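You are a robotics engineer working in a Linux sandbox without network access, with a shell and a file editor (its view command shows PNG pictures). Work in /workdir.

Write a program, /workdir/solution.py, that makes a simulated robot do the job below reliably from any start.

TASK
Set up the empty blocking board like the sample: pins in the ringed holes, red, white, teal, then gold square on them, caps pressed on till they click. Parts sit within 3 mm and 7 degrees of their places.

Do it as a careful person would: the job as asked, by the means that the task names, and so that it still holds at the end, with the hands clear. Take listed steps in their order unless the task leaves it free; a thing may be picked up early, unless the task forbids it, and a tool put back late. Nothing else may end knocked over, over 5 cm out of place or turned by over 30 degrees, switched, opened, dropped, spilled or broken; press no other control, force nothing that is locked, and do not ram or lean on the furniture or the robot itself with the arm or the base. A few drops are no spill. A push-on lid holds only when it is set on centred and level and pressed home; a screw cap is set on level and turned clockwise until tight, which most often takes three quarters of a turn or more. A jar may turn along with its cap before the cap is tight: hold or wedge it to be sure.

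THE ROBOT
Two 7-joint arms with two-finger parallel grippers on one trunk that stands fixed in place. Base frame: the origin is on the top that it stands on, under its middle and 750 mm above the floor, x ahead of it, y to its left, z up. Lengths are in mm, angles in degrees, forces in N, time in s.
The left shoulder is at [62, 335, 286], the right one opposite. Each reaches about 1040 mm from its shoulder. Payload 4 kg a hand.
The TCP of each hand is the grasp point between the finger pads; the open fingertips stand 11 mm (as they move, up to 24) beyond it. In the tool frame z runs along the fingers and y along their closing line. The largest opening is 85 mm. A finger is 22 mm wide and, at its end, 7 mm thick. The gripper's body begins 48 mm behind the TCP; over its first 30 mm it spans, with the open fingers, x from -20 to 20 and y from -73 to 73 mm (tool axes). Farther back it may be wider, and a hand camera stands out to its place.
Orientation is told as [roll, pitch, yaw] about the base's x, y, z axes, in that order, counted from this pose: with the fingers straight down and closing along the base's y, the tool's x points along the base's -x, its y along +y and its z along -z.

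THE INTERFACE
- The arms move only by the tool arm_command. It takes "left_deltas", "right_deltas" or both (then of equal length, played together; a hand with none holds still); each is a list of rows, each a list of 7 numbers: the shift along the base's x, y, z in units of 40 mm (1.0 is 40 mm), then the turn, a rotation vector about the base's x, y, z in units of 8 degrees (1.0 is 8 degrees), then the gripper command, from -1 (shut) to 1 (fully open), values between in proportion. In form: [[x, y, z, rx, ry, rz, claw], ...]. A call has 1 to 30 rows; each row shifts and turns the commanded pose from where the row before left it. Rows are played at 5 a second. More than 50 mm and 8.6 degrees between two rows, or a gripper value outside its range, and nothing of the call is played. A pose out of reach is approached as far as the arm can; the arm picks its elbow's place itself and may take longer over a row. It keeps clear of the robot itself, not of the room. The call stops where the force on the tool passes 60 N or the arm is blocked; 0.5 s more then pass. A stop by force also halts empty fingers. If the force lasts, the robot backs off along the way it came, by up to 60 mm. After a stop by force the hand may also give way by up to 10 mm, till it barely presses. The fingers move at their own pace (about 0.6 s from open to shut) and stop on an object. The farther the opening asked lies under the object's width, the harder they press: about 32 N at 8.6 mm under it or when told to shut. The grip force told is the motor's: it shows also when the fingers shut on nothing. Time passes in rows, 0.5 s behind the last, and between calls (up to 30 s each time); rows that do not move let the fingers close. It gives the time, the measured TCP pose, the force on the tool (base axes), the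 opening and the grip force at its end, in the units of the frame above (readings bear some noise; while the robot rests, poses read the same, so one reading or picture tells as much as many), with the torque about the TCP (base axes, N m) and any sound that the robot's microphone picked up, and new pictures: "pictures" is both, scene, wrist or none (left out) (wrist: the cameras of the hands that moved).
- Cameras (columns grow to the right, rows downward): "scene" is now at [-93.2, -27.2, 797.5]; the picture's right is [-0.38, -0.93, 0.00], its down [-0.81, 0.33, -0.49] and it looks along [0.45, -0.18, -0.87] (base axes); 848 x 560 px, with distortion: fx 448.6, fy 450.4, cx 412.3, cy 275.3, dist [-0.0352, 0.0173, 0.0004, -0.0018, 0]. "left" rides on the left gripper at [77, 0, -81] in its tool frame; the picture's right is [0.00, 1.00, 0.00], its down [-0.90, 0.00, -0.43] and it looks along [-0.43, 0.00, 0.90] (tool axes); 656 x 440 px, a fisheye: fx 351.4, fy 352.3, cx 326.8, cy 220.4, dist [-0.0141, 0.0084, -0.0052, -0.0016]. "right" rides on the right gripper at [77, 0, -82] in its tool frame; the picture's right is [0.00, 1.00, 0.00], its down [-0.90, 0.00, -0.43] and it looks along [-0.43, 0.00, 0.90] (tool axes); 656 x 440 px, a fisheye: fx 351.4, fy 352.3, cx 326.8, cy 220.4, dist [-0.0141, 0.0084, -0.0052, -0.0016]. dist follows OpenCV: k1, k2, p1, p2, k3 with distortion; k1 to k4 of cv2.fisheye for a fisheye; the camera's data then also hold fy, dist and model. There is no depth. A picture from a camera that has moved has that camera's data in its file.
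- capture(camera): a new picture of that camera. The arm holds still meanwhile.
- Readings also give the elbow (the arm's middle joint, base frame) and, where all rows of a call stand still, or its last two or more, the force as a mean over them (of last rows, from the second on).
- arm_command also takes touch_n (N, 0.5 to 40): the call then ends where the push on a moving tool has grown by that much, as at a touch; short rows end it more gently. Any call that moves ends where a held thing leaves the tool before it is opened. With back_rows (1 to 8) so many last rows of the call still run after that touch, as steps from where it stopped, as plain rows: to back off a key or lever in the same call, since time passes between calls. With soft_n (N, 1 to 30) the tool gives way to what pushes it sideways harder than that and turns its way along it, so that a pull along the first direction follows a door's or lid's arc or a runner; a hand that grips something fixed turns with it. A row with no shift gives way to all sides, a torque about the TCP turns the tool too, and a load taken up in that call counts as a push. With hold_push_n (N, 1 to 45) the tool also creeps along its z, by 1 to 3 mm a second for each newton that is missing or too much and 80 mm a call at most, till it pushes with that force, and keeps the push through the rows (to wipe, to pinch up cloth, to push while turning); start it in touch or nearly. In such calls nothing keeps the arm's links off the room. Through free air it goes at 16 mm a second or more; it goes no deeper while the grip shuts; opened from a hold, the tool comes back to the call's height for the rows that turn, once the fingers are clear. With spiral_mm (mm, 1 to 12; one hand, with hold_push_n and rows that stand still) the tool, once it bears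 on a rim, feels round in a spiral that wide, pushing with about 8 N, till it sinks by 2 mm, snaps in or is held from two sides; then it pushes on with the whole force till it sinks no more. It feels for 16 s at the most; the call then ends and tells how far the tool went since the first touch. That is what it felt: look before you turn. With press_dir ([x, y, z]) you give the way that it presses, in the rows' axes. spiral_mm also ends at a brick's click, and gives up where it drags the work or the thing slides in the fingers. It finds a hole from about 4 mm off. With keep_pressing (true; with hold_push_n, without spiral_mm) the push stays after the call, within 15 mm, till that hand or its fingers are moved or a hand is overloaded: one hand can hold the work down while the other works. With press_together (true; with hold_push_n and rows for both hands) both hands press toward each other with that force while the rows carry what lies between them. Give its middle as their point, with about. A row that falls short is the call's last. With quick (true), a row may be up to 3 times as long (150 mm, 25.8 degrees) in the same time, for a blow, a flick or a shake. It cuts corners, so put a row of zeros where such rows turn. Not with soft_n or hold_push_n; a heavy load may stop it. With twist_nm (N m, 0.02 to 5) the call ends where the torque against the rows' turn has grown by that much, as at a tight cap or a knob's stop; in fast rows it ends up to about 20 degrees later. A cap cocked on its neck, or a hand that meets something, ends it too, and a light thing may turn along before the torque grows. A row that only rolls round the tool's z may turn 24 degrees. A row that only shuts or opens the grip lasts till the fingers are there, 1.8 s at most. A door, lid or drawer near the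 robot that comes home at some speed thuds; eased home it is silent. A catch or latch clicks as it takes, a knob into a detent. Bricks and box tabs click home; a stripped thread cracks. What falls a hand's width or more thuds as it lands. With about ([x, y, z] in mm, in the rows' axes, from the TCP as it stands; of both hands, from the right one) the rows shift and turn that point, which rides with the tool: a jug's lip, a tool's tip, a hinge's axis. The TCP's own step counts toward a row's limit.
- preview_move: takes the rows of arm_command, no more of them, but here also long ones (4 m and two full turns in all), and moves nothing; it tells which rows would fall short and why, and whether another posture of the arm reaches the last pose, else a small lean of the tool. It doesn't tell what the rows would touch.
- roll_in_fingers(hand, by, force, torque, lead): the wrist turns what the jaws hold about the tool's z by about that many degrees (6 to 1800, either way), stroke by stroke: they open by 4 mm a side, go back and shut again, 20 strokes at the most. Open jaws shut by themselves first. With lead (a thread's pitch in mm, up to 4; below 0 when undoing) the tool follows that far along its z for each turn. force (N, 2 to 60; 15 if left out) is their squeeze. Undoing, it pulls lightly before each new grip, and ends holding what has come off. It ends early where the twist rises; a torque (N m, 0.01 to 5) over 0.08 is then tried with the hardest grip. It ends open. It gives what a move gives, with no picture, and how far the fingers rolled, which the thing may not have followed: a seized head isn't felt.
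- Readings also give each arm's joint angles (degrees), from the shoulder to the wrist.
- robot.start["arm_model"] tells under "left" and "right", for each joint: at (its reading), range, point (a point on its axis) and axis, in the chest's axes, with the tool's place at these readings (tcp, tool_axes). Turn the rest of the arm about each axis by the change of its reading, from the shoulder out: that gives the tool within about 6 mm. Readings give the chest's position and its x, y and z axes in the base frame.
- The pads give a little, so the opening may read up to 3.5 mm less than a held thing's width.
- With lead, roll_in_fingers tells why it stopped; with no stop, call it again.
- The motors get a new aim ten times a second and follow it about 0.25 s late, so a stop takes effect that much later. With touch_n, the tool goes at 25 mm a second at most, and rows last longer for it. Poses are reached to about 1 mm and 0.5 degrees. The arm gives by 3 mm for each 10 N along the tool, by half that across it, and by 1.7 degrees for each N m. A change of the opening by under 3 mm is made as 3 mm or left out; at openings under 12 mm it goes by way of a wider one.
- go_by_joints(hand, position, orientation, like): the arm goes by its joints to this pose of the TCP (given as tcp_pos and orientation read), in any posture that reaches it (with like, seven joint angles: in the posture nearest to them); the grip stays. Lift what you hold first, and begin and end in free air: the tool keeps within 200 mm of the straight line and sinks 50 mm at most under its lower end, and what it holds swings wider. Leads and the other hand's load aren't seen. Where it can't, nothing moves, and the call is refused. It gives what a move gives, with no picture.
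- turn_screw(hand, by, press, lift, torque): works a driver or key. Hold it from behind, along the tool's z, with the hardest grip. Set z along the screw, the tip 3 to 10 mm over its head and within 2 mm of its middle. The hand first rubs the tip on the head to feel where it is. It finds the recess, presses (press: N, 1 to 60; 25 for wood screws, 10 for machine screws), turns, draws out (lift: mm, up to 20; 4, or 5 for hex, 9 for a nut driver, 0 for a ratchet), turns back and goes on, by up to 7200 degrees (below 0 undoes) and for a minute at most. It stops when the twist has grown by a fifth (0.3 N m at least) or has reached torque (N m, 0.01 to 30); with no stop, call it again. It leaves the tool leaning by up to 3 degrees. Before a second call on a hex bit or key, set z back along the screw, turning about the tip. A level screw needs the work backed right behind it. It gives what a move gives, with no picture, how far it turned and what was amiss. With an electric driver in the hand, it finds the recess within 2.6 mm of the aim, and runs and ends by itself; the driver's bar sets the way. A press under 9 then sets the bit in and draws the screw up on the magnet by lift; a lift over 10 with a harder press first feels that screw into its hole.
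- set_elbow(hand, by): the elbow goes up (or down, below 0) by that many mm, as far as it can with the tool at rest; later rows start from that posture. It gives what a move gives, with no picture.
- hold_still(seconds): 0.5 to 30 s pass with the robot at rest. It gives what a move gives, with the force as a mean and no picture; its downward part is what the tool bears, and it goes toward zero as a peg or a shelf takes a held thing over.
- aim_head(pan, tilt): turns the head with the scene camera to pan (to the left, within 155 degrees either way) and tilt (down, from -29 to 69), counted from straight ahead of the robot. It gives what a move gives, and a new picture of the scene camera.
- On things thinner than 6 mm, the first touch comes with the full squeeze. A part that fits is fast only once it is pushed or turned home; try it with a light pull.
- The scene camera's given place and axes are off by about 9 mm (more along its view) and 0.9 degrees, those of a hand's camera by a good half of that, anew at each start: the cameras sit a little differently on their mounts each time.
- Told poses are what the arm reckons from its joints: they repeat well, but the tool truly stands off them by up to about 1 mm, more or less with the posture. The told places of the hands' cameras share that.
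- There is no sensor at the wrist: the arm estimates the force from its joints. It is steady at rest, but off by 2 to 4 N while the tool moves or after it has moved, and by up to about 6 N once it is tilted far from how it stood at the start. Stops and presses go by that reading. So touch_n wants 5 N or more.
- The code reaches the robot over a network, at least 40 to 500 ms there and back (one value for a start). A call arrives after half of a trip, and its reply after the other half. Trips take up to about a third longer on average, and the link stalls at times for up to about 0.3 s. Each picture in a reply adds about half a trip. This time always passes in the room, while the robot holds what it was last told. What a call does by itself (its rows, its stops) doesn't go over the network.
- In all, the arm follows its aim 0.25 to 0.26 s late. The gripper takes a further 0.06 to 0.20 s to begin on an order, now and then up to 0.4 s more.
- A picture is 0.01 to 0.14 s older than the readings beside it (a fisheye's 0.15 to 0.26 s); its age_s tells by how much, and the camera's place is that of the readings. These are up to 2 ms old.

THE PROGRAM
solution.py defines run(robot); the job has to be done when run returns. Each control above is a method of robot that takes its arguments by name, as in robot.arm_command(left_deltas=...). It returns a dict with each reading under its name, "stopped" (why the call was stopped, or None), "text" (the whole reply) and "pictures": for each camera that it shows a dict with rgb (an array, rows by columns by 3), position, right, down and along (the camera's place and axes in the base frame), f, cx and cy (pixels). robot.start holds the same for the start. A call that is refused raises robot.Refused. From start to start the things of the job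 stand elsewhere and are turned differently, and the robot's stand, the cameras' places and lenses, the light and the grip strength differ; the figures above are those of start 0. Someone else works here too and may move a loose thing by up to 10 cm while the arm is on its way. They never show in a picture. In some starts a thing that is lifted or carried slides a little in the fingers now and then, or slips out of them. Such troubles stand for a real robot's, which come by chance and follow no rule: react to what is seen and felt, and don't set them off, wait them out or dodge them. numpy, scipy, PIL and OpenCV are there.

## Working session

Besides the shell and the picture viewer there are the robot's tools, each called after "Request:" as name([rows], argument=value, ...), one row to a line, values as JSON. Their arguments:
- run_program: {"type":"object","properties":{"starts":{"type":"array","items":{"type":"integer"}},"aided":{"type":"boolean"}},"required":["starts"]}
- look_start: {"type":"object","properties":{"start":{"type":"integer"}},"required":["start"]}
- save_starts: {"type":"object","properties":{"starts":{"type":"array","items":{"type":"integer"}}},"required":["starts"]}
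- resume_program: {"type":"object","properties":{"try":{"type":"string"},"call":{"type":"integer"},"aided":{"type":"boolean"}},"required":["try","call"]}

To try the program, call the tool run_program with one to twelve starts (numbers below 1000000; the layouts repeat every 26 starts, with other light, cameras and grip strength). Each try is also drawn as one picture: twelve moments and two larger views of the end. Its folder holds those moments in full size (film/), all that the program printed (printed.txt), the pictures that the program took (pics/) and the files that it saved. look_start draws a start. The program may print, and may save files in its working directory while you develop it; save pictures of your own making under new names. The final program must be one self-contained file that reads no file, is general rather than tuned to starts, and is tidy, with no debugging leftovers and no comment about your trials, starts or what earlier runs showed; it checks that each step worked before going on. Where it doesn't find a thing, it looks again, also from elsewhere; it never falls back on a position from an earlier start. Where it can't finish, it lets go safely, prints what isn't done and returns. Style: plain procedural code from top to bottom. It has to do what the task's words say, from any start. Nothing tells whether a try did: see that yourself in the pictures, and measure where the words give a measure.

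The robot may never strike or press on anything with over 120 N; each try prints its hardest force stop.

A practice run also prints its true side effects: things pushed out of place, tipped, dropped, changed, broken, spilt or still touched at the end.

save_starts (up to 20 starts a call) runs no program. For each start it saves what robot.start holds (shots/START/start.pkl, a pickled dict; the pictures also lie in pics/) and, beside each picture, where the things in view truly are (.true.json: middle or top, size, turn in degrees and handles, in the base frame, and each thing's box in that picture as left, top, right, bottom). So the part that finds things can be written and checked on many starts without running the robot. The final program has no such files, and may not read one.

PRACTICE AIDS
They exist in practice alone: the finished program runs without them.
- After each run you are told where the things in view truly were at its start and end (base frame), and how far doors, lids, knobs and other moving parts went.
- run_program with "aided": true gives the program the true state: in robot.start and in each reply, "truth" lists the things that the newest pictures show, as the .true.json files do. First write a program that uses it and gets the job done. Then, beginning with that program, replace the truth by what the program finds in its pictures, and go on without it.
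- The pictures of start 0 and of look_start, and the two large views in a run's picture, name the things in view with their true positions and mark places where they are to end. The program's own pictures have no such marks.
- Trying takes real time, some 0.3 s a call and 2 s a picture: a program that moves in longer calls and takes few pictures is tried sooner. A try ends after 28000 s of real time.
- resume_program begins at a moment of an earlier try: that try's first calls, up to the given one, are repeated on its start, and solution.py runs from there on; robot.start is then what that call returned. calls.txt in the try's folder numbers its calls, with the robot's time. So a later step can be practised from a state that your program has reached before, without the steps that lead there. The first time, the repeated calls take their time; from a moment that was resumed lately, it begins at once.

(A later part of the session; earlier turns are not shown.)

```bash
cd /workdir && cat src/a_*.py src/b_*.py src/c_*.py
```

```text
"""Set up the blocking board: four pins, four granny squares, four caps."""
import cv2
import numpy as np
from scipy import ndimage
from scipy.optimize import least_squares
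from scipy.spatial.transform import Rotation

# Sizes of the parts, in mm.
BOARD_TOP, BOARD_HALF, PITCH, HOLE_R = 22.0, 55.0, 19.0, 3.2
GRID = np.array([(i, j) for i in range(-2, 3) for j in range(-2, 3)]) * PITCH
CORNERS = np.array([(1, 1), (-1, 1), (-1, -1), (1, -1)]) * PITCH

DOWN = np.diag([-1.0, 1.0, -1.0])
UP = np.array([0.0, 0.0, 1.0])
TABLE_GREY = np.array([55.0, 51.0, 49.0])
S = {}


# ---------------------------------------------------------------- geometry

def turn(vector):
    """Rotation matrix of a rotation vector in degrees."""
    return Rotation.from_rotvec(np.radians(vector)).as_matrix()


def turn_between(start, end):
    return np.degrees(Rotation.from_matrix(end @ start.T).as_rotvec())


def tool_axes(attitude):
    """Tool axes of (roll, pitch, yaw); a positive pitch raises the camera, a negative one lowers it."""
    return Rotation.from_euler('xyz', attitude, degrees=True).as_matrix() @ DOWN


def heading(yaw):
    return np.array([np.cos(np.radians(yaw)), np.sin(np.radians(yaw)), 0.0])


def bearing(vector):
    return np.degrees(np.arctan2(vector[1], vector[0]))


def wrap(angle, period=360.0):
    return (angle + period / 2) % period - period / 2


def apart(a, b):
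    return np.linalg.norm(np.asarray(a)[..., :2] - np.asarray(b)[..., :2], axis=-1)


def unit(vector):
    return vector / np.linalg.norm(vector, axis=-1, keepdims=True)


def placed(frame, local, up=0.0):
    """Base points of plane points in a level frame (x, y, z, yaw)."""
    local = np.asarray(local, float)
    return (np.asarray(frame[:3]) + local[..., :1] * heading(frame[3])
            + local[..., 1:2] * heading(frame[3] + 90) + up * UP)


def mesh(half_u, half_v, step):
    u, v = np.meshgrid(np.arange(-half_u, half_u + 1e-6, step), np.arange(-half_v, half_v + 1e-6, step))
    return np.stack([u, v], -1)


def circle(count):
    a = np.arange(count) * 2 * np.pi / count
    return np.stack([np.cos(a), np.sin(a)], -1)


# ----------------------------------------------------------------- cameras

def mounted(picture, fix):
    """The picture's camera, with the error of its mount (shift, turn) taken out."""
    axes = np.array([picture['right'], picture['down'], picture['along']], float)
    u, _, vt = np.linalg.svd(axes)
    axes = u @ vt
    return dict(picture, eye=picture['position'] + fix[:3] @ axes, axes=turn(fix[3:]) @ axes, told=picture)


def project(cam, points):
    q = (points - cam['eye']) @ cam['axes'].T
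    k = cam['dist']
    if cam['model'] == 'fisheye':
        r = np.hypot(q[..., 0], q[..., 1]) + 1e-9
        t = np.minimum(np.arctan2(r, q[..., 2]), 1.45)
        t2 = t * t
        s = t * (1 + t2 * (k[0] + t2 * (k[1] + t2 * (k[2] + t2 * k[3])))) / r
        x, y = q[..., 0] * s, q[..., 1] * s
    else:
        depth = np.maximum(q[..., 2], 1.0)
        a, b = q[..., 0] / depth, q[..., 1] / depth
        r2 = np.minimum(a * a + b * b, 2.0)
        s = 1 + r2 * (k[0] + r2 * (k[1] + r2 * k[4]))
        x = a * s + 2 * k[2] * a * b + k[3] * (r2 + 2 * a * a)
        y = b * s + k[2] * (r2 + 2 * b * b) + 2 * k[3] * a * b
    return np.stack([cam['f'] * x + cam['cx'], cam['fy'] * y + cam['cy']], -1)


def rays(cam, pixels):
    """Unit directions, in the base frame, of pixels."""
    pixels = np.asarray(pixels, float)
    matrix = np.array([[cam['f'], 0, cam['cx']], [0, cam['fy'], cam['cy']], [0, 0, 1.0]])
    undo = cv2.fisheye.undistortPoints if cam['model'] == 'fisheye' else cv2.undistortPoints
    flat = undo(pixels.reshape(-1, 1, 2), matrix, np.asarray(cam['dist'], float)).reshape(-1, 2)
    return unit(np.c_[flat, np.ones(len(flat))] @ cam['axes']).reshape(pixels.shape[:-1] + (3,))


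def on_level(cam, pixels, z):
    d = rays(cam, pixels)
    return cam['eye'] + d * ((z - cam['eye'][2]) / np.minimum(d[..., 2:], -1e-3))


def sample(image, pixels):
    """Image values at pixel positions; NaN outside the picture."""
    flat = pixels.reshape(-1, 2).astype(np.float32)
    count = len(flat)
    flat = np.vstack([flat, np.zeros((-count % 512, 2), np.float32)]).reshape(-1, 512, 2)
    values = cv2.remap(np.asarray(image, np.float32), flat, None, cv2.INTER_LINEAR,
                       borderMode=cv2.BORDER_CONSTANT, borderValue=(np.nan,) * 4)
    return values.reshape((-1,) + image.shape[2:])[:count].reshape(pixels.shape[:-1] + image.shape[2:])


def colours_at(cam, points):
    return sample(cam['rgb'], project(cam, points))


def hidden_by_hand(cam, pixels):
    """Whether the fingers may cover these pixels of the hand camera."""
    spread = 1.2 * pixels[..., 1] + 2 * cam['opening'] - 260
    return (pixels[..., 1] > 235) & (np.abs(pixels[..., 0] - cam['cx']) < spread + 25)


def tone_curves(cam):
    """Curves for the three colours that give the table, as this picture shows it, one fixed grey."""
    pixels = project(cam, placed([430, -150, 0, 0], mesh(180, 250, 6)))
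    rgb = sample(cam['rgb'], pixels)
    rgb = rgb[np.isfinite(rgb[..., 0]) & ((cam['model'] != 'fisheye') | (pixels[..., 1] < 235))]
    low, high = np.percentile(rgb.sum(1), [10, 40])
    table = rgb[(rgb.sum(1) >= low) & (rgb.sum(1) <= high)].mean(0)
    gains = TABLE_GREY / table * table[1] / TABLE_GREY[1]
    gamma = np.log(TABLE_GREY[1] / 255) / np.log(table[1] / 255)
    levels = np.stack([np.interp(np.arange(256), [0, 170, 255], [0, min(170 * gain, 240), 255]) for gain in gains], -1)
    return np.round(255 * (levels / 255) ** gamma).astype(np.uint8)[None]


def toned(picture, curves):
    return dict(picture, rgb=cv2.LUT(np.ascontiguousarray(picture['rgb'], np.uint8), curves))


def disc_mean(image, outer, inner=-1.0):
    n = int(np.ceil(outer))
    r = np.linalg.norm(mesh(n, n, 1), axis=-1)
    kernel = ((r <= outer) & (r > inner)).astype(np.float32)
    return cv2.filter2D(image, -1, kernel / kernel.sum())


def peaks(score, least, apart):
    """Rows and columns of the local maxima above a level, the highest first."""
    top = (score >= ndimage.maximum_filter(score, apart)) & (score > least)
    rows, cols = np.nonzero(top)
    order = np.argsort(-score[rows, cols])
    return rows[order], cols[order]


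def steepest(profiles, offsets):
    """Where along each profile (last axis) the value rises fastest, and how fast per mm."""
    slope = np.nan_to_num(np.gradient(profiles, offsets, axis=-1))
    slope = np.maximum(ndimage.gaussian_filter1d(slope, 1.0, axis=-1), 0)
    best = slope.max(-1)
    near = np.abs(np.arange(len(offsets)) - slope.argmax(-1)[..., None]) <= 5
    weight = np.maximum(slope - 0.5 * best[..., None], 0) * near + 1e-9
    whole = np.isfinite(profiles).all(-1)
    return (weight * offsets).sum(-1) / weight.sum(-1), best * whole


# --------------------------------------------------------------- the board

def is_wood(rgb):
    r, g, b = np.moveaxis(np.nan_to_num(rgb), -1, 0)
    return (r > 100) & (g > 0.55 * r) & (g < 1.03 * r) & ((b < 0.92 * g) | (g > 225)) & (b > 0.2 * r)


def grid_guesses(cam, near, reach):
    """Frames of the hole grids seen within reach of a place, with their counts of holes."""
    step = 0.8
    spots = placed([near[0], near[1], BOARD_TOP, 0], mesh(reach + 50, reach + 50, step))
    red = np.nan_to_num(colours_at(cam, spots)[..., 0])
    around = cv2.GaussianBlur(red, (0, 0), 1.0)
    ring = np.full_like(red, 255)
    for du, dv in circle(8) * 7.6 / step:
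        ring = np.minimum(ring, ndimage.shift(around, (round(dv), round(du)), order=0))
    score = (ring - disc_mean(red, 2.4 / step)) / (ring + 25)
    rows, cols = peaks(score, 0.14, 11)
    holes = spots[rows, cols, :2][:120] @ [1, 1j]
    lattice = GRID @ [1, 1j] / PITCH
    found = []
    gaps = holes[None] - holes[:, None]
    for i, j in zip(*np.nonzero((np.abs(np.abs(gaps) - PITCH) < 2.6) & (gaps.real > 0))):
        origin, pace = holes[i], gaps[i, j]
        for span in (2.6, 6.0):
            index = (holes - origin) / pace
            cell = np.round(index)
            good = (np.abs(index - cell) < 0.16) & (np.abs(cell) < span)
            origin, pace = np.linalg.lstsq(np.c_[np.ones(good.sum()), cell[good]], holes[good], rcond=None)[0]
            if abs(abs(pace) - PITCH) > 2.6:
                break
        else:
            offset = cell[good][None] - lattice[:, None]
            counts = (np.maximum(abs(offset.real), abs(offset.imag)) < 2.5).sum(1)
            for k in np.nonzero(counts >= max(counts.max(), 5))[0]:
                centre = origin + pace * lattice[k]
                frame = np.array([centre.real, centre.imag, BOARD_TOP, np.degrees(np.angle(pace))])
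                frame[:3] = cam['eye'] + (frame[:3] - cam['eye']) * PITCH / abs(pace)
                wood = is_wood(colours_at(cam, placed(frame, mesh(48, 48, 12)))).mean()
                found.append((counts[k] + 4 * wood, frame))
    found.sort(key=lambda item: -item[0])
    kept = []
    for count, frame in found:
        if all(np.linalg.norm(frame[:2] - other[:2]) > 90 for _, other in kept):
            kept.append((count, frame))
    return kept


def hole_centres(cam, frame, which):
    """Pixels of those holes of the grid whose round edge shows, and their indices."""
    spokes, radii = circle(24), np.arange(1.4, 5.2, 0.15)
    local = GRID[which, None, None] + spokes[:, None] * radii[:, None]
    profiles = sample(cam['rgb'][..., 0], project(cam, placed(frame, local)))
    radius, strength = steepest(profiles, radii)
    kept, centres = [], []
    for k, r, s, profile in zip(which, radius, strength, np.nan_to_num(profiles)):
        use = (s > 0.12 * profile[:, -1].max() + 3) & (profile[:, -1] > 0.55 * profile[:, -1].max())
        design = np.c_[spokes, np.ones(len(spokes))]
        for slack in (0.8, 0.45, 0.3):
            if use.sum() < 18:
                break
            fit = np.linalg.lstsq(design[use], r[use], rcond=None)[0]
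            use &= np.abs(design @ fit - r) < slack
        else:
            if use.sum() >= 18 and -1.1 < fit[2] - HOLE_R < 0.7:
                kept.append(k)
                centres.append(GRID[k] + fit[:2])
    return np.array(kept, int), project(cam, placed(frame, np.reshape(centres, (-1, 2))))


def fit_board(cam, frame, which=np.arange(25)):
    """The board's frame refined on its holes, with the holes used; None if too few agree."""
    for _ in range(3):
        kept, pixels = hole_centres(cam, frame, which)
        if len(kept) < 4:
            return None
        level = frame[2]
        fit = least_squares(lambda f: np.r_[(project(cam, placed(f, GRID[kept])) - pixels).ravel(),
                                            0.03 * (f[2] - level)], frame, loss='soft_l1', f_scale=0.5)
        frame = fit.x
    good = np.linalg.norm(fit.fun[:-1].reshape(-1, 2), axis=1) < 1.8
    if good.sum() < 4 or np.ptp(GRID[kept[good]], axis=0).min() == 0:
        return None
    return frame, kept[good], pixels[good]


def solve_mount(views):
    """The error of the hand camera's mount, from views (picture, frame, holes, pixels) of the board.

    Each view may be off a little by itself, as the arm is. Also gives the board's frame and the worst view's offset."""
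    def misfit(x):
        own = x[10:].reshape(-1, 6)
        out = [x[:3] / 8, x[3:6] / 0.6, [(x[8] - BOARD_TOP) / 0.5], (own / np.repeat([0.5, 0.1], 3)).ravel()]
        for (picture, frame, kept, pixels), extra in zip(views, own):
            board = np.r_[x[6:9], frame[3] + wrap(x[9] - frame[3], 90)]
            out.append((project(mounted(picture, x[:6] + extra), placed(board, GRID[kept])) - pixels).ravel() / 0.25)
        return np.concatenate(out)
    x = least_squares(misfit, np.r_[np.zeros(6), views[0][1], np.zeros(6 * len(views))]).x
    return x[:6], x[6:10], np.linalg.norm(x[10:].reshape(-1, 6)[:, :3], axis=1).max()


# ---------------------------------------------------------------- the rack

RACK_TOP, RACK_HALF = 20.0, np.array([90.0, 25.0])
SLOTS = np.array([(-67.5, 0), (-22.5, 0), (22.5, 0), (67.5, 0)])


def best_rectangle(mask, spots, half, yaws, band=8.0):
    """The frame whose rectangle the mask fills best and least spills out of, with that score."""
    step = np.linalg.norm(spots[0, 1] - spots[0, 0])
    size = np.ceil((np.linalg.norm(half) + 1.5 * band) / step) * step
    plane = mesh(size, size, step)
    best = (-1.0, None)
    for yaw in yaws:
        beyond = (np.abs(plane @ np.array([heading(yaw)[:2], heading(yaw + 90)[:2]]).T) - half).max(-1)
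        inside, outside = beyond < 0, (beyond > 0.25 * band) & (beyond < 1.25 * band)
        kernel = inside / inside.sum() - outside / outside.sum()
        score = cv2.filter2D(mask.astype(np.float32), -1, kernel.astype(np.float32), borderType=cv2.BORDER_CONSTANT)
        at = np.unravel_index(score.argmax(), score.shape)
        if score[at] > best[0]:
            best = (float(score[at]), np.r_[spots[at], yaw])
    return best


def fit_block(cam, frame, half):
    """The frame of a light block on the dark table, seen from above and refined on its outline; the share of that seen."""
    frame = np.array(frame, float)
    for reach, loss in ((12.0, 'soft_l1'), (6.0, 'soft_l1'), (2.5, 'cauchy')):
        offsets = np.linspace(-reach, reach, 41)
        edges = []
        for k in range(4):
            normal = np.round(circle(4)[k])
            depth, length = half[k % 2], half[1 - k % 2]
            along = np.arange(-length + 4, length - 3, 3.0)[:, None] * [-normal[1], normal[0]]
            red = colours_at(cam, placed(frame, along[:, None] + normal * (depth - offsets)[:, None]))[..., 0]
            shift, strength = steepest(np.minimum(red, 200), offsets)
            points = placed(frame, along + normal * (depth - shift)[:, None])
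            edges += [(point[0], point[1], k, depth) for point in points[strength > 10]]
        if len(edges) < 20:
            return frame, 0.0
        edges = np.array(edges)

        def misfit(x):
            a = np.radians(x[2] + 90 * edges[:, 2])
            out = (edges[:, 0] - x[0]) * np.cos(a) + (edges[:, 1] - x[1]) * np.sin(a) - edges[:, 3]
            return np.r_[out - x[3] - x[4] * edges[:, 3] / half[0], 2 * x[3:], 0.02 * (x[:2] - frame[:2])]
        fit = least_squares(misfit, [frame[0], frame[1], frame[3], 0.0, 0.0], loss=loss, f_scale=0.25 * reach)
        frame[[0, 1, 3]] = fit.x[:3]
    good = np.abs(fit.fun[:-4]) < 0.7
    return frame, min(good[edges[:, 2] == k].sum() * 3.0 / (2 * half[1 - k % 2] - 7) for k in range(4))


def rack_guess(cam, near, reach):
    spots = placed([near[0], near[1], RACK_TOP, 0], mesh(reach + 100, reach + 100, 2.5))
    return best_rectangle(is_wood(colours_at(cam, spots)), spots, RACK_HALF, np.arange(0, 180, 4), 12.0)


# ---------------------------------------------------------------- the pins

PIN_R, PIN_LENGTH, PIN_IN_RACK, PIN_FOOT = 3.0, 64.0, 4.0, 6.0
PIN_TOP = PIN_FOOT + PIN_LENGTH


def edge_strength(cam, points, normals):
    """How much the colour changes across an outline at these points, up to 1."""
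    change = colours_at(cam, points + 0.5 * normals) - colours_at(cam, points - 0.5 * normals)
    return np.tanh(np.nan_to_num(np.linalg.norm(change, axis=-1)) / 80)


def pin_foot(cam, foot, forward):
    """Where the foot of a hanging pin shows, at the height at which it is expected; None if it doesn't."""
    side = np.cross(UP, forward)
    shifts = placed(np.r_[0, 0, 0, bearing(forward)], mesh(2.5, 2.5, 0.125))[..., None, :]
    arc = np.array([heading(bearing(forward) + a) for a in np.linspace(-60, 60, 9)])
    flanks = np.repeat([side, -side], 6, axis=0)
    heights = np.tile(np.arange(1.0, 13.0, 2.0), 2)[:, None] * UP
    end = edge_strength(cam, foot + shifts + PIN_R * arc, arc).mean(-1)
    sides = edge_strength(cam, foot + shifts + PIN_R * flanks + heights, flanks).mean(-1)
    score = cv2.GaussianBlur(np.sqrt(end * sides), (0, 0), 1.5) - 0.04 * np.linalg.norm(shifts[..., 0, :], axis=-1)
    at = np.unravel_index(score.argmax(), score.shape)
    return foot + shifts[at][0] if score[at] > 0.25 else None
```

```bash
cd /workdir && cat src/d_*.py src/e_*.py src/m_*.py
```

```text
# ------------------------------------------------------------- the squares

COLOURS = ('red', 'white', 'teal', 'gold')
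SQUARE_HALF, SQUARE_THICK, STAND_TOP = 28.0, 6.0, 16.0
STITCH = 5.3    # height of the stitches' pattern over a square's underside


def square_pattern(local):
    """How much of the second yarn (ring and flower) lies at these points, and where the pattern counts."""
    a = np.abs(local)
    ring = np.linalg.norm(np.maximum(a - 10.5, 0), axis=-1) + np.minimum(a.max(-1) - 10.5, 0) - 3.3
    inside = np.minimum(np.abs(ring) - 2.4, np.linalg.norm(local, axis=-1) - 5.6)
    counts = (a.max(-1) < 25.5) & (np.linalg.norm(a - PITCH, axis=-1) > 5.5)
    return np.clip(0.5 - inside / 2.4, 0, 1), counts


def yarn_name(rgb):
    r, g, b = rgb + 1
    if r > 1.55 * g:
        return 'red'
    if min(g, b) > 1.2 * r:
        return 'teal'
    return 'gold' if b < 0.66 * g else 'white'


def square_guesses(cam, near, reach, z):
    """Frames of the squares' patterns at height z within reach of a place."""
    step = 1.4
    spots = placed([near[0], near[1], z, 0], mesh(reach + 30, reach + 30, step))
    rgb = cv2.GaussianBlur(np.nan_to_num(colours_at(cam, spots)), (0, 0), 0.8)
    power = (rgb ** 2).sum(-1)
    plane = mesh(25 * step, 25 * step, step)
    yaws, scores = np.arange(0, 90, 6.0), []
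    for yaw in yaws:
        pattern, counts = square_pattern(plane @ np.array([heading(yaw)[:2], heading(yaw + 90)[:2]]).T)
        mean = (counts / counts.sum()).astype(np.float32)
        wave = (pattern - pattern[counts].mean()) / pattern[counts].std() * mean
        spread = cv2.filter2D(power, -1, mean) - (cv2.filter2D(rgb, -1, mean) ** 2).sum(-1)
        scores.append((cv2.filter2D(rgb, -1, wave.astype(np.float32)) ** 2).sum(-1) / (spread + 300))
    scores = np.array(scores)
    rows, cols = peaks(scores.max(0), 0.25, 35)
    return [np.r_[spots[r, c], yaws[scores[:, r, c].argmax()]] for r, c in zip(rows[:8], cols[:8])]


def pattern_misfit(image, cam, points, cells, pattern):
    """What is left of the picture's colours at the points once yarns and shade are fitted, and the main yarn."""
    seen = sample(image, project(cam, points))
    known = np.isfinite(seen).all(-1)
    if known.mean() < 0.6:
        return np.full(seen.size, seen.size ** -0.5), np.zeros(3)
    yarns = np.c_[np.ones(len(pattern)), pattern]
    tones = np.linalg.lstsq(yarns[known], seen[known], rcond=None)[0]
    model = yarns @ tones
    near = np.exp(-0.5 * (np.arange(-25, 26)[:, None] - np.arange(-25, 26)) ** 2 / 6.0 ** 2)
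    sums = np.zeros((2, 51, 51))
    sums[:, cells[:, 0], cells[:, 1]] = np.nan_to_num([(seen * model).sum(-1), (model * model).sum(-1) * known])
    lit, plain = (near @ sums @ near)[:, cells[:, 0], cells[:, 1]]
    evened = seen * (plain / (lit + 1e-6))[:, None]
    tones = np.linalg.lstsq(yarns[known], evened[known], rcond=None)[0]
    rest = np.nan_to_num(evened - yarns @ tones)
    return rest.ravel() / np.sqrt((evened[known].var(0).sum() + 30) * known.sum()), tones[0]


def fit_pattern(cam, points_of, start, steps):
    """Fit a square's pose; points_of(x, local) places its pattern. Gives x, the fit's quality and the colour."""
    local = mesh(25, 25, 1.0).reshape(-1, 2)
    pattern, counts = square_pattern(local)
    local, pattern = local[counts], pattern[counts]
    cells = np.round(local + 25).astype(int)
    x = np.array(start, float)
    scale = cam['f'] / np.linalg.norm(points_of(x, local).mean(0) - cam['eye'])
    for blur in (1.8, 0.9):
        image = cv2.GaussianBlur(cam['rgb'].astype(np.float32), (0, 0), blur * scale)
        for _ in range(12):
            def misfit(y):
                return pattern_misfit(image, cam, points_of(y, local), cells, pattern)[0]
            slopes = np.array([misfit(x + d) - misfit(x - d) for d in np.diag(steps)]).T / 2
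            change = np.clip(np.linalg.lstsq(slopes, -misfit(x), rcond=1e-4)[0], -5, 5)
            x += change * steps
            if np.abs(change).max() < 0.05:
                break
    rest, yarn = pattern_misfit(image, cam, points_of(x, local), cells, pattern)
    return x, 1 - rest @ rest, yarn_name(yarn)


def fit_square(cam, frame, free_height=False):
    """A level square's frame (z at its pattern), the fit's quality and its colour."""
    if free_height:
        return fit_pattern(cam, placed, frame, np.array([0.3, 0.3, 0.6, 0.8]))
    x, quality, name = fit_pattern(cam, lambda y, local: placed(np.insert(y, 2, frame[2]), local),
                                   np.delete(frame, 2), np.array([0.3, 0.3, 0.8]))
    return np.insert(x, 2, frame[2]), quality, name


def tilted(x, local):
    """Base points of plane points in a frame (x, y, z, yaw) that is tipped forward by x[4]."""
    axes = Rotation.from_euler('yz', [x[4], x[3]], degrees=True).as_matrix()
    return x[:3] + local @ axes[:, :2].T


# ---------------------------------------------------------------- the caps

CAP_R, CAP_HALF, CAP_SEATED = 7.0, 8.5, 69.5
CAP_RIMS = ((-8.5, 7.0), (5.0, 7.0), (8.5, 4.5))    # (place along the axis, radius), open end first
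CAP_STEP, CAP_PATCH = 0.25, 60    # mm a point, and points from the middle to the edge, of a patch round a cap


def pinkness(rgb):
    """Above zero where the colour is that of a cap."""
    r, g, b = np.moveaxis(np.asarray(rgb, np.float32), -1, 0)
    return np.minimum.reduce([(r - g) - 0.12 * r - 10, 1.5 * (b - g) - 0.06 * r - 6, 2 * (b - 0.47 * r)])


def cap_blobs(cam):
    """Middle pixel and area of each pink patch."""
    mask = (pinkness(cv2.GaussianBlur(cam['rgb'], (0, 0), 0.7)) > 0).astype(np.uint8)
    mask = cv2.morphologyEx(mask, cv2.MORPH_CLOSE, np.ones((3, 3), np.uint8))
    blobs = []
    for contour in cv2.findContours(mask, cv2.RETR_EXTERNAL, cv2.CHAIN_APPROX_NONE)[0]:
        m = cv2.moments(cv2.convexHull(contour))
        if m['m00'] >= 6:
            blobs.append((np.array([m['m10'], m['m01']]) / m['m00'], m['m00']))
    return blobs


def cap_evidence(rgb):
    """From 1 where a patch shows a cap's pink, over about 0 where it is burnt out, to -1 where it shows anything else."""
    r, g, b = np.moveaxis(cv2.GaussianBlur(np.nan_to_num(rgb), (0, 0), 0.8), -1, 0) + 1
    no_glow = np.maximum(r + 38 - 0.75 * ndimage.maximum_filter(r * (b > 0.96 * g), 13), r - 1.9 * g - 10)
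    pink = np.minimum.reduce([(r - 1.12 * g - 14) / 8, (b - 0.96 * g) / 4, (b - 0.3 * r) / 4, no_glow / 10])
    gloss = np.minimum((g - 150) / 20, (b / g - 0.96) / 0.1)
    return np.clip(np.maximum(pink, gloss), -1, 1).astype(np.float32)


def cap_silhouette(cam, middle, axis):
    """What a cap hides of a patch of the level plane through its middle."""
    side = unit(np.cross(axis, [0.6, 0.0, 0.8]))
    ring = circle(40) @ np.array([side, np.cross(axis, side)])
    lines = np.vstack([middle + along * axis + radius * ring for along, radius in CAP_RIMS]) - cam['eye']
    flat = (cam['eye'] + lines * (middle[2] - cam['eye'][2]) / lines[:, 2:] - middle)[:, :2] / CAP_STEP + CAP_PATCH
    patch = np.zeros((2 * CAP_PATCH + 1,) * 2, np.uint8)
    hull = cv2.convexHull(np.round(16 * flat).astype(np.int32))
    return cv2.fillConvexPoly(patch, hull, 255, cv2.LINE_AA, 4).astype(np.float32) / 255


def match_cap(cams, near, axes, reach):
    """The middle, within reach on its level, and the axis with which a cap fits the pictures best; and how well, up to 1."""
    half = reach + CAP_PATCH * CAP_STEP
    spots = placed([*near, 0], mesh(half, half, CAP_STEP))
    evidence = [cap_evidence(colours_at(cam, spots)) for cam in cams]
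    spots = spots[CAP_PATCH:-CAP_PATCH, CAP_PATCH:-CAP_PATCH]
    fits = []
    for axis in axes:
        shapes = [cap_silhouette(cam, near, axis) for cam in cams]
        area = CAP_STEP ** 2 * sum(cv2.matchTemplate(seen, shape, cv2.TM_CCORR) for seen, shape in zip(evidence, shapes))
        score = area - 0.03 * apart(spots, near) ** 2
        at = np.unravel_index(score.argmax(), score.shape)
        fits.append((score[at], spots[at], axis, area[at] / CAP_STEP ** 2 / np.sum(shapes)))
    return max(fits, key=lambda fit: fit[0])[1:]


def measure_cap(cams, near, yaws, reach):
    """The middle of a cap that lies in one of some ways or stands, and the way to its closed end; None if none shows."""
    middle, axis, share = match_cap(cams, near, [heading(yaw) for yaw in yaws] + [UP], reach)
    if not axis[2]:
        middle, axis, share = match_cap(cams, middle, [heading(bearing(axis) + k) for k in range(-6, 7, 2)], 2)
    print('cap', near, middle, bearing(axis), axis[2], share)
    return (middle, axis) if share > 0.3 else None


def shows_hole(cam, middle):
    """Whether a picture shows a hole in the upper end of an upright cap."""
    face = np.r_[middle + CAP_HALF * UP, 0]
    inner, outer = [np.median(colours_at(cam, placed(face, radius * circle(16)))[:, 0]) for radius in (1.5, 5.0)]
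    return inner < 0.7 * outer


def crossing(cams, pixels):
    """The point nearest to the lines of sight through these pixels."""
    across = [np.eye(3) - np.outer(*[rays(cam, pixel)] * 2) for cam, pixel in zip(cams, pixels)]
    return np.linalg.solve(sum(across), sum(a @ cam['eye'] for a, cam in zip(across, cams)))


# ------------------------------------------------------------------ motion

SHOULDER = np.array([62.0, -335.0, 286.0])
UPPER_ARM, FOREARM, WRIST = 421.0, 314.0, 310.0
SWIVELS = np.radians(np.arange(-50, 51, 10.0))[:, None]
EYE, SIGHT = np.array([77.0, 0.0, -82.0]), np.array([-0.43, 0.0, 0.9])
HOME = np.array([460.0, -230.0, 280.0]), np.array([0.0, 0.0, 180.0])
TALLEST, SAG = 80.0, 55.0
HANG = {None: 25.0, 'pin': 68.0, 'square': 32.0, 'cap': 28.0}    # how far hand and load reach under the TCP
HELD_WIDTHS = {'pin': (3.5, 9.0), 'square': (50.0, 62.0), 'cap': (11.0, 19.0)}


class Missed(Exception):
    """A step did not come out as it should."""


class Stuck(Missed):
    """The arm can't get there from its present posture."""


def stance(yaw, pitch=0.0, roll=0.0):
    """An attitude, with its yaw inside the span that the wrist turns through."""
    return np.array([roll, pitch, (yaw - 10.0) % 360 + 10.0])


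def azimuth(place):
    return bearing(place[:2] - SHOULDER[:2])


def within_reach(place, attitude):
    return 262 < np.linalg.norm(place - WRIST * tool_axes(attitude)[:, 2] - SHOULDER) < 724


def twist(start, end, axis):
    return np.degrees(np.arctan2((np.cross(start, end) * axis).sum(-1), (start * end).sum(-1)))


def posture(place, attitude):
    """The easiest elbow-up posture for a pose: its strain (1 with the wrist at its ends), joint angles and elbow."""
    axes = tool_axes(attitude)
    span = place - WRIST * axes[:, 2] - SHOULDER
    length, way = np.linalg.norm(span), unit(span)
    along = min((UPPER_ARM ** 2 - FOREARM ** 2 + length ** 2) / (2 * length), UPPER_ARM - 1)
    side = unit(np.cross(UP, way))
    out = np.cos(SWIVELS) * np.cross(way, side) + np.sin(SWIVELS) * side
    elbows = along * way + np.sqrt(UPPER_ARM ** 2 - along ** 2) * out
    upper, fore = unit(elbows), unit(span - elbows)
    second, fourth, sixth = unit(np.cross(UP, upper)), unit(np.cross(upper, fore)), unit(np.cross(fore, axes[:, 2]))
    second *= np.sign(second @ side + 1e-9)[:, None]
    joints = np.stack([twist(heading(90), second, UP), twist(UP, upper, second), twist(second, fourth, -upper),
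                       twist(upper, fore, fourth), twist(fourth, sixth, -fore), twist(fore, axes[:, 2], sixth),
                       twist(sixth, -axes[:, 1], -axes[:, 2])], -1)
    strains = (np.abs(joints[:, 4:]) / [175, 117, 175]).max(-1)
    best = np.argmin(strains ** 6 + 0.5 * SWIVELS[:, 0] ** 2)
    return strains[best], joints[best], SHOULDER + elbows[best]


def strain(place, attitude):
    return posture(place, attitude)[0] if within_reach(place, attitude) else np.inf


def heard(reply):
    """Keep a reply's readings."""
    roll, pitch, yaw = reply['right_orientation']
    before = S['attitude'][2]
    S['at'] = np.array(reply['right_tcp_pos'], float)
    S['attitude'] = np.array([roll, pitch, before + wrap(yaw - before)])
    S['axes'] = tool_axes(S['attitude'])
    S['force'] = np.array(reply['right_force'], float)
    S['elbow'] = np.array(reply['right_elbow'], float)
    S['width'] = reply['right_gripper_width']
    S['sounds'] += reply.get('heard') or ''
    return reply


def forget_aim():
    S['aim'] = (S['at'], S['attitude'])


def rows_between(start, end, claw, pace, spin):
    shift, change = end[0] - start[0], end[1] - start[1]
    span = np.hypot(change[1], abs(change[0]) + abs(change[2]))
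    count = int(max(np.ceil(np.linalg.norm(shift) / pace), np.ceil(span / spin)))
    axes = [tool_axes(start[1] + change * k / max(count, 1)) for k in range(count + 1)]
    return [[*map(float, shift / count / 40), *map(float, turn_between(a, b) / 8), claw]
            for a, b in zip(axes, axes[1:])]


def rows_through(poses, pace, spin):
    return [row for a, b in zip(poses, poses[1:]) for row in rows_between(a, b, S['claw'], pace, spin)]


def still(count):
    return [[0.0] * 6 + [S['claw']]] * count


def play(rows, **options):
    """Play rows on the working arm, under half a turn in each call; gives why it stopped, or None."""
    for first in range(0, len(rows), 21):
        reply = heard(S['robot'].arm_command(right_deltas=rows[first:first + 21], **options))
        if reply['stopped']:
            forget_aim()
            if S['held']:
                check_held()
            return reply['stopped']
    return None


def still_held():
    """Whether the jaws still hold what they took."""
    if S['held'] and not HELD_WIDTHS[S['held']][0] < S['width'] < HELD_WIDTHS[S['held']][1]:
        S.update(held=None, lost=S['at'])
    return S['held'] is not None


def check_held():
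    thing = S['held']
    if not still_held():
        raise Missed(f'the {thing} is not in the hand')


def arrived(place, attitude):
    return np.linalg.norm(S['at'] - place) < 6 and np.abs(S['attitude'] - attitude).max() < 3


def path(poses, pace=40.0, rest=0):
    """Go through poses (place, attitude), pace mm a row at most, then rest for some rows."""
    place, attitude = poses[-1]
    for stops in (poses, poses[-1:]):
        if play(rows_through([S['aim']] + stops, pace, 8.2) + still(rest)):
            raise Missed('the arm was stopped on its way')
        if arrived(place, attitude):
            settled = 0.4 * (rest >= 2)
            S['aim'] = (place + settled * (S['at'] - place), attitude + settled * (S['attitude'] - attitude))
            return
        forget_aim()
        if np.linalg.norm(S['at'] - place) > 30 or np.linalg.norm(S['force']) > 9:
            break
    raise Stuck('the arm fell short')


def move(place, attitude=None, **options):
    path([(np.array(place, float), S['aim'][1] if attitude is None else attitude)], **options)


def push(place, force, pace):
    """Go straight toward a place; True if the push on the tool grew by that force on the way."""
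    start, attitude = S['aim']
    end = S['aim'] = (np.array(place, float), attitude)
    stopped = play(rows_through([(start, attitude), end], pace, 8.2), touch_n=force)
    if stopped and 'as much as was asked' in stopped:
        way = unit(end[0] - start)
        S['aim'] = (start + way * ((S['at'] - start) @ way), attitude)
    return stopped is not None


def feel(place, force, pace):
    """Go straight toward a place; True if the tool met something. The force reading wavers, so a touch has to repeat."""
    stop = None
    for _ in range(5):
        if not push(place, force, pace):
            return False
        if stop is not None and np.linalg.norm(S['at'] - stop) < 1.5:
            break
        stop = S['at']
    return True


def thread(mouth, attitude, sink, step):
    """Lower the held thing until its point is sink mm into a mouth, lifting it and trying beside that after a miss."""
    offsets = list(np.vstack([np.zeros((1, 2)), step * circle(6), 2 * step * circle(12)]))
    stops = []
    for _ in range(len(offsets)):
        offset = offsets.pop(0)
        place, _ = holding_at(mouth + np.r_[offset, 0], attitude, S['point'])
        move(place + 13 * UP, attitude, pace=20, rest=3)
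        S['sounds'] = ''
        met = feel(place - sink * UP, 6, 2.0)
        stop = S['at'][2] - place[2]
        print('thread', offset, met, stop, S['sounds'])
        if not met or 'snap' in S['sounds'] or stop < max([0] + [height for height, _ in stops]) - 0.7 * sink:
            return
        stops.append((stop, offset))
        offsets[:0] = [spot for height, spot in stops if height < stop - 0.7 * sink][:1]
        move(np.r_[S['aim'][0][:2], place[2] + 13], pace=10)
    raise Missed(f"the {S['held']} did not go into its place")


def clear_height():
    """The TCP's height at which the hand and its load pass over everything."""
    return TALLEST + 10 + HANG[S['held']]


def rise(more=0.0):
    place = S['aim'][0]
    if place[2] < clear_height() + more - 1:
        move([place[0], place[1], clear_height() + more], pace=20)


def route(start, end):
    """Poses that lead up, across and down to a pose, as low as the arm's reach allows."""
    for extra in (0, 40, 80, 140, 0):
        a, b = [(np.r_[place[:2], max(place[2], clear_height() + extra)], attitude) for place, attitude in (start, end)]
        if all(within_reach(a[0] + t * (b[0] - a[0]), a[1] + t * (b[1] - a[1])) for t in np.linspace(0, 1, 15)):
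            break
    return [a, b, end]


def rehearse(poses):
    """What the arm would fall short of on a way through these poses; empty if nothing."""
    pace, spin = 60.0, 12.0
    while len(rows_through([S['aim']] + poses, pace, spin)) > 30:
        pace, spin = 1.2 * pace, 1.2 * spin
    text = S['robot'].preview_move(right_deltas=rows_through([S['aim']] + poses, pace, spin) or still(1))['text']
    return text if 'would fall short' in text else ''


def swing(place, attitude):
    """Go by the joints into the easiest posture for a pose; False if the arm finds no way."""
    try:
        reply = heard(S['robot'].go_by_joints(hand='right', position=place.tolist(), orientation=wrap(attitude).tolist(),
                                              like=posture(place, attitude)[1].tolist()))
    except S['robot'].Refused as why:
        print('refused', place, attitude, why)
        return False
    S['attitude'][2] = attitude[2] + wrap(S['attitude'][2] - attitude[2])
    forget_aim()
    if S['held']:
        check_held()
    if reply['stopped']:
        raise Missed('the arm was stopped on its way')
    return True


def travel(place, attitude, rest=3):
    """Go to a pose over the top of everything: in a line where that keeps the elbow up, else by the joints."""
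    poses = route(S['aim'], (place, attitude))
    sagged = np.linalg.norm(S['elbow'] - posture(*S['aim'])[2]) > 110
    try:
        if sagged or abs(attitude[2] - S['aim'][1][2]) > 70 or rehearse(poses):
            rise(SAG)
            poses, above = [(place, attitude)], (np.r_[place[:2], max(place[2], clear_height() + SAG)], attitude)
            if not (swing(*above) or swing(*HOME) and swing(*above)):
                raise Stuck('the arm found no way')
        path(poses, rest=rest)
    except Missed:
        S['failed'].append((place, attitude))
        raise


def alike(a, b):
    return apart(a[0], b[0]) < 8 and np.abs(a[1] - b[1]).max() < 7


def best_plan(plans):
    """The poses of the cheapest of some plans (cost, poses) that the arm can take with ease and that has not failed."""
    rated = []
    for cost, poses in plans:
        strains = np.array([strain(*pose) for pose in poses])
        if strains.max() < 0.97:
            failures = sum(alike(pose, other) for pose in poses for other in S['failed'])
            rated.append((cost + 4 * (strains ** 6).sum() + 4 * failures, poses))
    for _, poses in sorted(rated, key=lambda plan: plan[0])[:14]:
        trouble = rehearse(route(S['aim'], poses[0]))
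        if not trouble or 'another posture of the arm reaches' in trouble:
            return poses
    raise Stuck('no way was found to reach the place')


def close_in(pose, what):
    """Lower the open fingers round a thing."""
    feel(pose[0], 8, 6)
    if np.linalg.norm(S['at'] - pose[0]) > 2.5 or np.abs(S['attitude'] - pose[1]).max() > 2:
        S['failed'].append(pose)
        raise Missed(f'the fingers did not get round the {what}')


def set_opening(opening):
    """The opening that the fingers take along with the next rows."""
    S['claw'] = float(np.clip(opening / 42.5 - 1, -1, 1))


def grip(opening):
    set_opening(opening)
    play(still(1))


def take(thing, opening, middle, over):
    """Shut the fingers on a thing, and note where its middle is in the hand and in what attitude it is to be set down."""
    grip(opening)
    S.update(held=thing, point=(middle - S['at']) @ S['axes'] * [1, 0, 1], over=over, origin=S['aim'])
    check_held()


def release(opening):
    check_held()
    grip(opening)
    S['held'] = None


def tip_reach(opening):
    """How far the fingertips stand beyond the TCP."""
    return np.sqrt(57.5 ** 2 - (opening / 2 - 5.7) ** 2) - 33.0


def hold_point(attitude, width, opening, depth):
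    """Where in the tool's frame a thing's middle lies if the fingertips reach depth mm below it."""
    up = tool_axes(attitude)[2]
    point = np.array([-11 * np.clip(up[0] / 0.707, -1, 1), 0, tip_reach(width)])
    lowest = tip_reach(width) * up[2] - 11 * abs(up[0]) - (opening / 2 + 7) * abs(up[1])
    way = up * [1, 0, 1]
    return point + way * (lowest + depth - point @ up) / (way @ up)


def holding_at(middle, attitude, point):
    """The pose that has a point of the tool's frame at a place."""
    return np.asarray(middle[:3], float) - tool_axes(attitude) @ point, attitude


def raised(pose, by):
    return pose[0] + by * UP, pose[1]
```

```bash
cd /workdir && cat src/n_*.py src/p_*.py src/q_*.py
```

```text
# ------------------------------------------------------------ looking round

LOOKOUTS = ((440, -190, 120), (510, 0, 240), (290, -350, 130), (620, -220, 160), (300, -60, 200))


def look():
    """A picture of the hand camera, with its colour cast and its mount's error taken out."""
    picture = dict(S['robot'].capture(camera='right')['pictures']['right'], opening=S['width'])
    if S['tones'] is None:
        S['tones'] = tone_curves(mounted(picture, S['fix']))
    return mounted(toned(picture, S['tones']), S['fix'])


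def viewpoint(target, attitude, height):
    """The pose at a height from which the hand camera has the target in the middle of its picture."""
    eye, sight = np.array([EYE, SIGHT]) @ tool_axes(attitude).T
    return np.asarray(target[:3], float) - eye + sight * (height + eye[2] - target[2]) / sight[2], attitude


def look_at(target, yaw, pitch=15.0, height=0.0):
    """A picture of a place, from as near to this attitude and height as is safe and within reach."""
    views = []
    for swerve in range(-180, 180, 20):
        for tilt in (0, -15, 15, -30):
            for extra in (0, 50, 110):
                pose = viewpoint(target, stance(yaw + swerve, pitch + tilt), max(height, clear_height()) + extra)
                views.append((abs(swerve) / 30 + abs(tilt) / 8 + extra / 15, [pose]))
    travel(*best_plan(views)[0])
    return look()


def lookouts(near=None, recall=False):
    """Pictures from high up, with the places they show: first of a given place, then of all the table.

    With recall, those taken before come first."""
    yield from S['overviews'][-2:] if recall else []
    first = [] if near is None else [(near[0], near[1], azimuth(near) + 180)]
    for x, y, yaw in first + list(LOOKOUTS):
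        spot = np.array([x, y, 0.0])
        S['overviews'].append((look_at(spot + 40 * heading(yaw), yaw, 20.0, 280.0), spot))
        yield S['overviews'][-1]


def seen_over(cam, point, frame, z):
    """How far from a frame's middle the line of sight to a point passes at height z."""
    if frame is None:
        return np.inf
    return apart(cam['eye'] + (point[:3] - cam['eye']) * (z - cam['eye'][2]) / (point[2] - cam['eye'][2]), frame)


def cap_spots(cam, z):
    """Where at height z a picture shows pink patches of a cap's size."""
    spots = [(on_level(cam, pixel, z), area) for pixel, area in cap_blobs(cam)]
    return [spot for spot, area in spots
            if spot[0] > 0 and 40 < area * (np.linalg.norm(spot - cam['eye']) / cam['f']) ** 2 < 650]


def note_sample(cam):
    """The sample is known by its caps, which stand in a square."""
    tops = np.reshape(cap_spots(cam, CAP_SEATED), (-1, 3))
    for row in apart(tops[:, None], tops[None]):
        sides = tops[np.abs(row - 2 * PITCH) < 5]
        if S['sample'] is None and len(sides) == 2 and abs(apart(*sides) - 2.83 * PITCH) < 7:
            S['sample'] = sides.mean(0)


def board_in(cam):
    """Whether a picture shows the board where it stood; its frame is refined on that."""
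    fit = fit_board(cam, S['board'])
    if fit is None or len(fit[1]) < 6 or apart(fit[0], S['board']) > 3 or abs(fit[0][3] - S['board'][3]) > 2.5:
        return False
    for way in np.round(circle(4)):
        beyond = np.r_[placed(fit[0], way * PITCH), fit[0][3]]
        if len(hole_centres(cam, beyond, np.nonzero(GRID @ way > PITCH)[0])[0]) >= 2:
            return False
    S['board'] = fit[0]
    return True


def find_board():
    """Find the board to be set up: at first the one with all its holes open, later the one near its old place."""
    known = S['board']
    for cam, spot in lookouts(known):
        note_sample(cam)
        for count, frame in grid_guesses(cam, spot, 230):
            if known is None and count < 22 or known is not None and apart(frame, known) > 160:
                continue
            frame[:3] = cam['eye'] + (frame[:3] - cam['eye']) * (BOARD_TOP - cam['eye'][2]) / (frame[2] - cam['eye'][2])
            if seen_over(cam, frame, S['sample'], BOARD_TOP) < 70:
                continue
            close = look_at(frame, S['aim'][1][2], 15.0)
            for _, guess in grid_guesses(close, frame, 30)[:1]:
                fit = fit_board(close, guess)
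                if fit is not None and np.ptp(GRID[fit[1]], axis=0).min() == 4 * PITCH:
                    S['board'] = fit[0]
                    if known is not None:
                        S['board'][3] = known[3] + wrap(fit[0][3] - known[3], 90)
                    return
    raise Missed('the board was not found')


def view_board(pose_of):
    """A picture that shows the board where it is known to be, from the pose that pose_of() gives for that place."""
    for _ in range(3):
        travel(*pose_of())
        cam = look()
        if S['held']:
            check_held()
        if board_in(cam):
            return cam
        find_board()
    raise Missed('the board does not show past the hand')


def calibrate():
    """Find the error of the hand camera's mount from views of the empty board."""
    find_board()
    views, side = [], azimuth(S['board'])
    for yaw, pitch, height, aside in ((180, 5, 110, 85), (245, 25, 105, 0), (240, -12, 180, 0), (180, 20, 210, 0),
                                      (180, 5, 110, -85), (110, 38, 105, 0), (110, -15, 105, 0)):
        travel(*viewpoint(S['board'][:3] + aside * heading(side + 90), stance(side + yaw, pitch), height))
        cam = look()
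        for _, guess in grid_guesses(cam, S['board'], 20)[:1]:
            fit = fit_board(cam, guess)
            if fit is not None and len(fit[1]) >= 12:
                views.append((cam['told'], *fit))
    if len(views) < 5:
        raise Missed('the board did not show in enough views')
    fix, board, worst = solve_mount(views)
    print('calibration', fix, board, worst, len(views))
    if worst > 2.0:
        raise Missed('the views of the board disagree')
    S.update(fix=fix, board=board, overviews=[(mounted(cam['told'], fix), spot) for cam, spot in S['overviews']])


def find_rack():
    """Refine the rack's frame on a picture from straight above."""
    known = S['rack']
    for frame in rack_candidates(known):
        for _ in range(2):
            cam = look_at(frame, frame[3] % 180 + 90, 24.0)
            score, guess = rack_guess(cam, frame, 100)
            if score < 0.6:
                break
            aimed, (frame, share) = frame, fit_block(cam, guess, RACK_HALF)
            print('rack', score, frame, share)
            if share > 0.5 and apart(frame, aimed) < 15:
                if known is not None:
                    frame[3] = known[3] + wrap(frame[3] - known[3], 180)
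                S['rack'] = frame
                return
    raise Missed('the rack was not found')


def rack_candidates(known):
    if known is not None:
        yield known
    for cam, spot in lookouts(known, known is None):
        score, frame = rack_guess(cam, spot, 230)
        if score > 0.6:
            yield frame


# ------------------------------------------------------------ setting pins

def take_pin():
    set_opening(30)
    find_rack()
    slot = S['slots'].pop(0)
    S['slots'].append(slot)
    foot = np.r_[placed(S['rack'], SLOTS[slot])[:2], PIN_IN_RACK]
    pose = foot + 66 * UP, stance(S['rack'][3] % 180 + 90)
    travel(*raised(pose, 28))
    close_in(pose, 'pin')
    take('pin', 0, foot, pose[1])
    S['slots'].remove(slot)
    move(pose[0] + 24 * UP, pace=8)


def touch_board(attitude, corner):
    """Find by touch, on the flat of the board beside a corner's hole, how far the held pin hangs down."""
    place, _ = holding_at(placed(S['board'], 1.5 * CORNERS[corner]), attitude, S['point'])
    path([(place + (PIN_TOP + 16 - BOARD_TOP) * UP, attitude), (place + 24 * UP, attitude)], rest=1)
    if not feel(place - 22 * UP, 6, 4):
        raise Missed('the pin did not touch the board')
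    S['point'] = S['point'] + (place[2] - S['at'][2]) * UP @ S['axes']
    move(S['aim'][0] + 13 * UP, pace=13)


def set_pin():
    if not still_held():
        take_pin()
    attitude = S['over']
    forward = -heading(attitude[2])
    cam = view_board(lambda: holding_at(np.r_[(S['board'][:3] - 58 * forward)[:2], PIN_TOP + 16], attitude, S['point']))
    at, axes = S['at'], S['axes']
    corner = max(S['open'], key=lambda k: placed(S['board'], CORNERS[k]) @ forward)
    touch_board(attitude, corner)
    foot = pin_foot(cam, at + axes @ S['point'], forward)
    print('in hand', S['point'], None if foot is None else (foot - at) @ axes - S['point'])
    if foot is not None:
        S['point'] = (foot - at) @ axes
    mouth = placed(S['board'], CORNERS[corner])
    thread(mouth, attitude, 8, 1.3)
    met = feel(S['aim'][0] - 14 * UP, 6, 2.5)
    print('depth', (S['at'] + S['axes'] @ S['point'])[2] - PIN_FOOT)
    if not met or abs((S['at'] + S['axes'] @ S['point'])[2] - PIN_FOOT) > 4:
        raise Missed('the pin did not go to the bottom of its hole')
    release(20)
    S['open'].remove(corner)
    rise()


# ---------------------------------------------------------- laying squares

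def stack_height(level):
    """The height of the underside of the square at this level of the stack."""
    return BOARD_TOP + level * SQUARE_THICK


def square_candidates(colour):
    if colour in S['squares']:
        yield S['squares'][colour]
    for cam, spot in lookouts(S['squares'].get(colour), colour not in S['squares']):
        found = []
        for guess in square_guesses(cam, spot, 300, STAND_TOP + STITCH):
            if min(seen_over(cam, guess, frame, stack_height(3)) for frame in (S['sample'], S['board'])) > 40:
                frame, quality, name = fit_square(cam, guess)
                if quality > 0.35:
                    S['squares'][name] = frame
                    found += [frame] * (name == colour)
        yield from found


def find_square(colour):
    """The frame of a loose square, at the height of its underside."""
    for guess in square_candidates(colour):
        cam = look_at(guess, S['aim'][1][2], 20.0)
        frame, quality, name = fit_square(cam, guess, True)
        if quality > 0.55 and name == colour and frame[2] < stack_height(2):
            for floor in (0.0, STAND_TOP):
                if abs(frame[2] - STITCH - floor) < 4:
                    frame = fit_square(cam, np.r_[frame[:2], floor + STITCH, frame[3]])[0]
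            S['squares'][colour] = frame
            return frame - [0, 0, STITCH, 0]
    raise Missed(f'the {colour} square was not found')


def board_view(attitude, point):
    """The pose from which the camera sees the board past a held square."""
    place, _ = holding_at(np.r_[S['board'][:2], PIN_TOP + 16], attitude, point)
    return place + (45 + attitude[1]) * heading(attitude[2]), attitude


def take_square(colour, level):
    set_opening(68)
    square = find_square(colour)
    depth = 3.0 if square[2] == STAND_TOP else -1.0
    plans = []
    for pitch in (20, 10, 28, 36, 44, 0):
        for k in range(4):
            attitude = stance(square[3] + 90 * k, pitch)
            point = hold_point(attitude, 2 * SQUARE_HALF, 68, depth)
            pick = holding_at(square, attitude, point)
            for j in range(4):
                over = stance(S['board'][3] + 90 * j, pitch)
                end = holding_at(np.r_[S['board'][:2], stack_height(level)], over, point)
                cost = abs(pitch - 20) / 10 + abs(over[2] - attitude[2]) / 120
                plans.append((cost, [pick, board_view(over, point), end]))
    pick, _, end = best_plan(plans)
    travel(*raised(pick, 22))
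    frame, quality, name = fit_square(look(), square + [0, 0, STITCH, 0])
    if quality < 0.35 or name != colour or apart(frame, square) > 4:
        raise Missed(f'the {colour} square no longer lies there')
    close_in(pick, 'square')
    take('square', 0, square[:3], end[1])
    move(pick[0] + 20 * UP, pace=10)


def square_with_board():
    """The attitude in which the held square lies square with the board."""
    return stance(S['over'][2] + wrap(S['board'][3] - S['over'][2], 90), S['over'][1])


def stacked(cam, level):
    """Whether a picture shows the right square on the pins, down at its level."""
    meant = np.r_[S['board'][:2], stack_height(level) + STITCH, S['board'][3]]
    frame, quality, name = fit_square(cam, meant, True)
    print('stack', frame - meant, quality, name)
    return quality > 0.35 and name == COLOURS[level] and apart(frame, meant) < 3.5 and abs(frame[2] - meant[2]) < 6


def lay_square(level):
    colour = COLOURS[level]
    if not still_held():
        take_square(colour, level)
    cam = view_board(lambda: board_view(square_with_board(), S['point']))
    attitude = square_with_board()
    meant = np.r_[S['at'] + S['axes'] @ S['point'] + STITCH * UP, S['attitude'][2], 0.0]
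    seen, quality, _ = fit_pattern(cam, tilted, meant, np.array([0.3, 0.3, 0.6, 0.8, 2.0]))
    print('in hand', seen - meant, quality)
    if quality > 0.4:
        S['point'] = (seen[:3] - STITCH * UP - S['at']) @ S['axes']
        askew = seen[3] - meant[3]
        attitude = attitude - [0, 0, askew * np.clip(abs(askew) - 1.5, 0, 1)]
    tops = np.r_[S['board'][:2], PIN_TOP]
    move(*holding_at(tops + 18 * UP, attitude, S['point']))
    thread(tops, attitude, 12, 1.8)
    feel(holding_at(np.r_[tops[:2], stack_height(level) + 1], attitude, S['point'])[0], 6, 4)
    release(66)
    rise()
    play(still(2))
    if not stacked(look(), level):
        raise Missed(f'the {colour} square does not lie on the pins')
```

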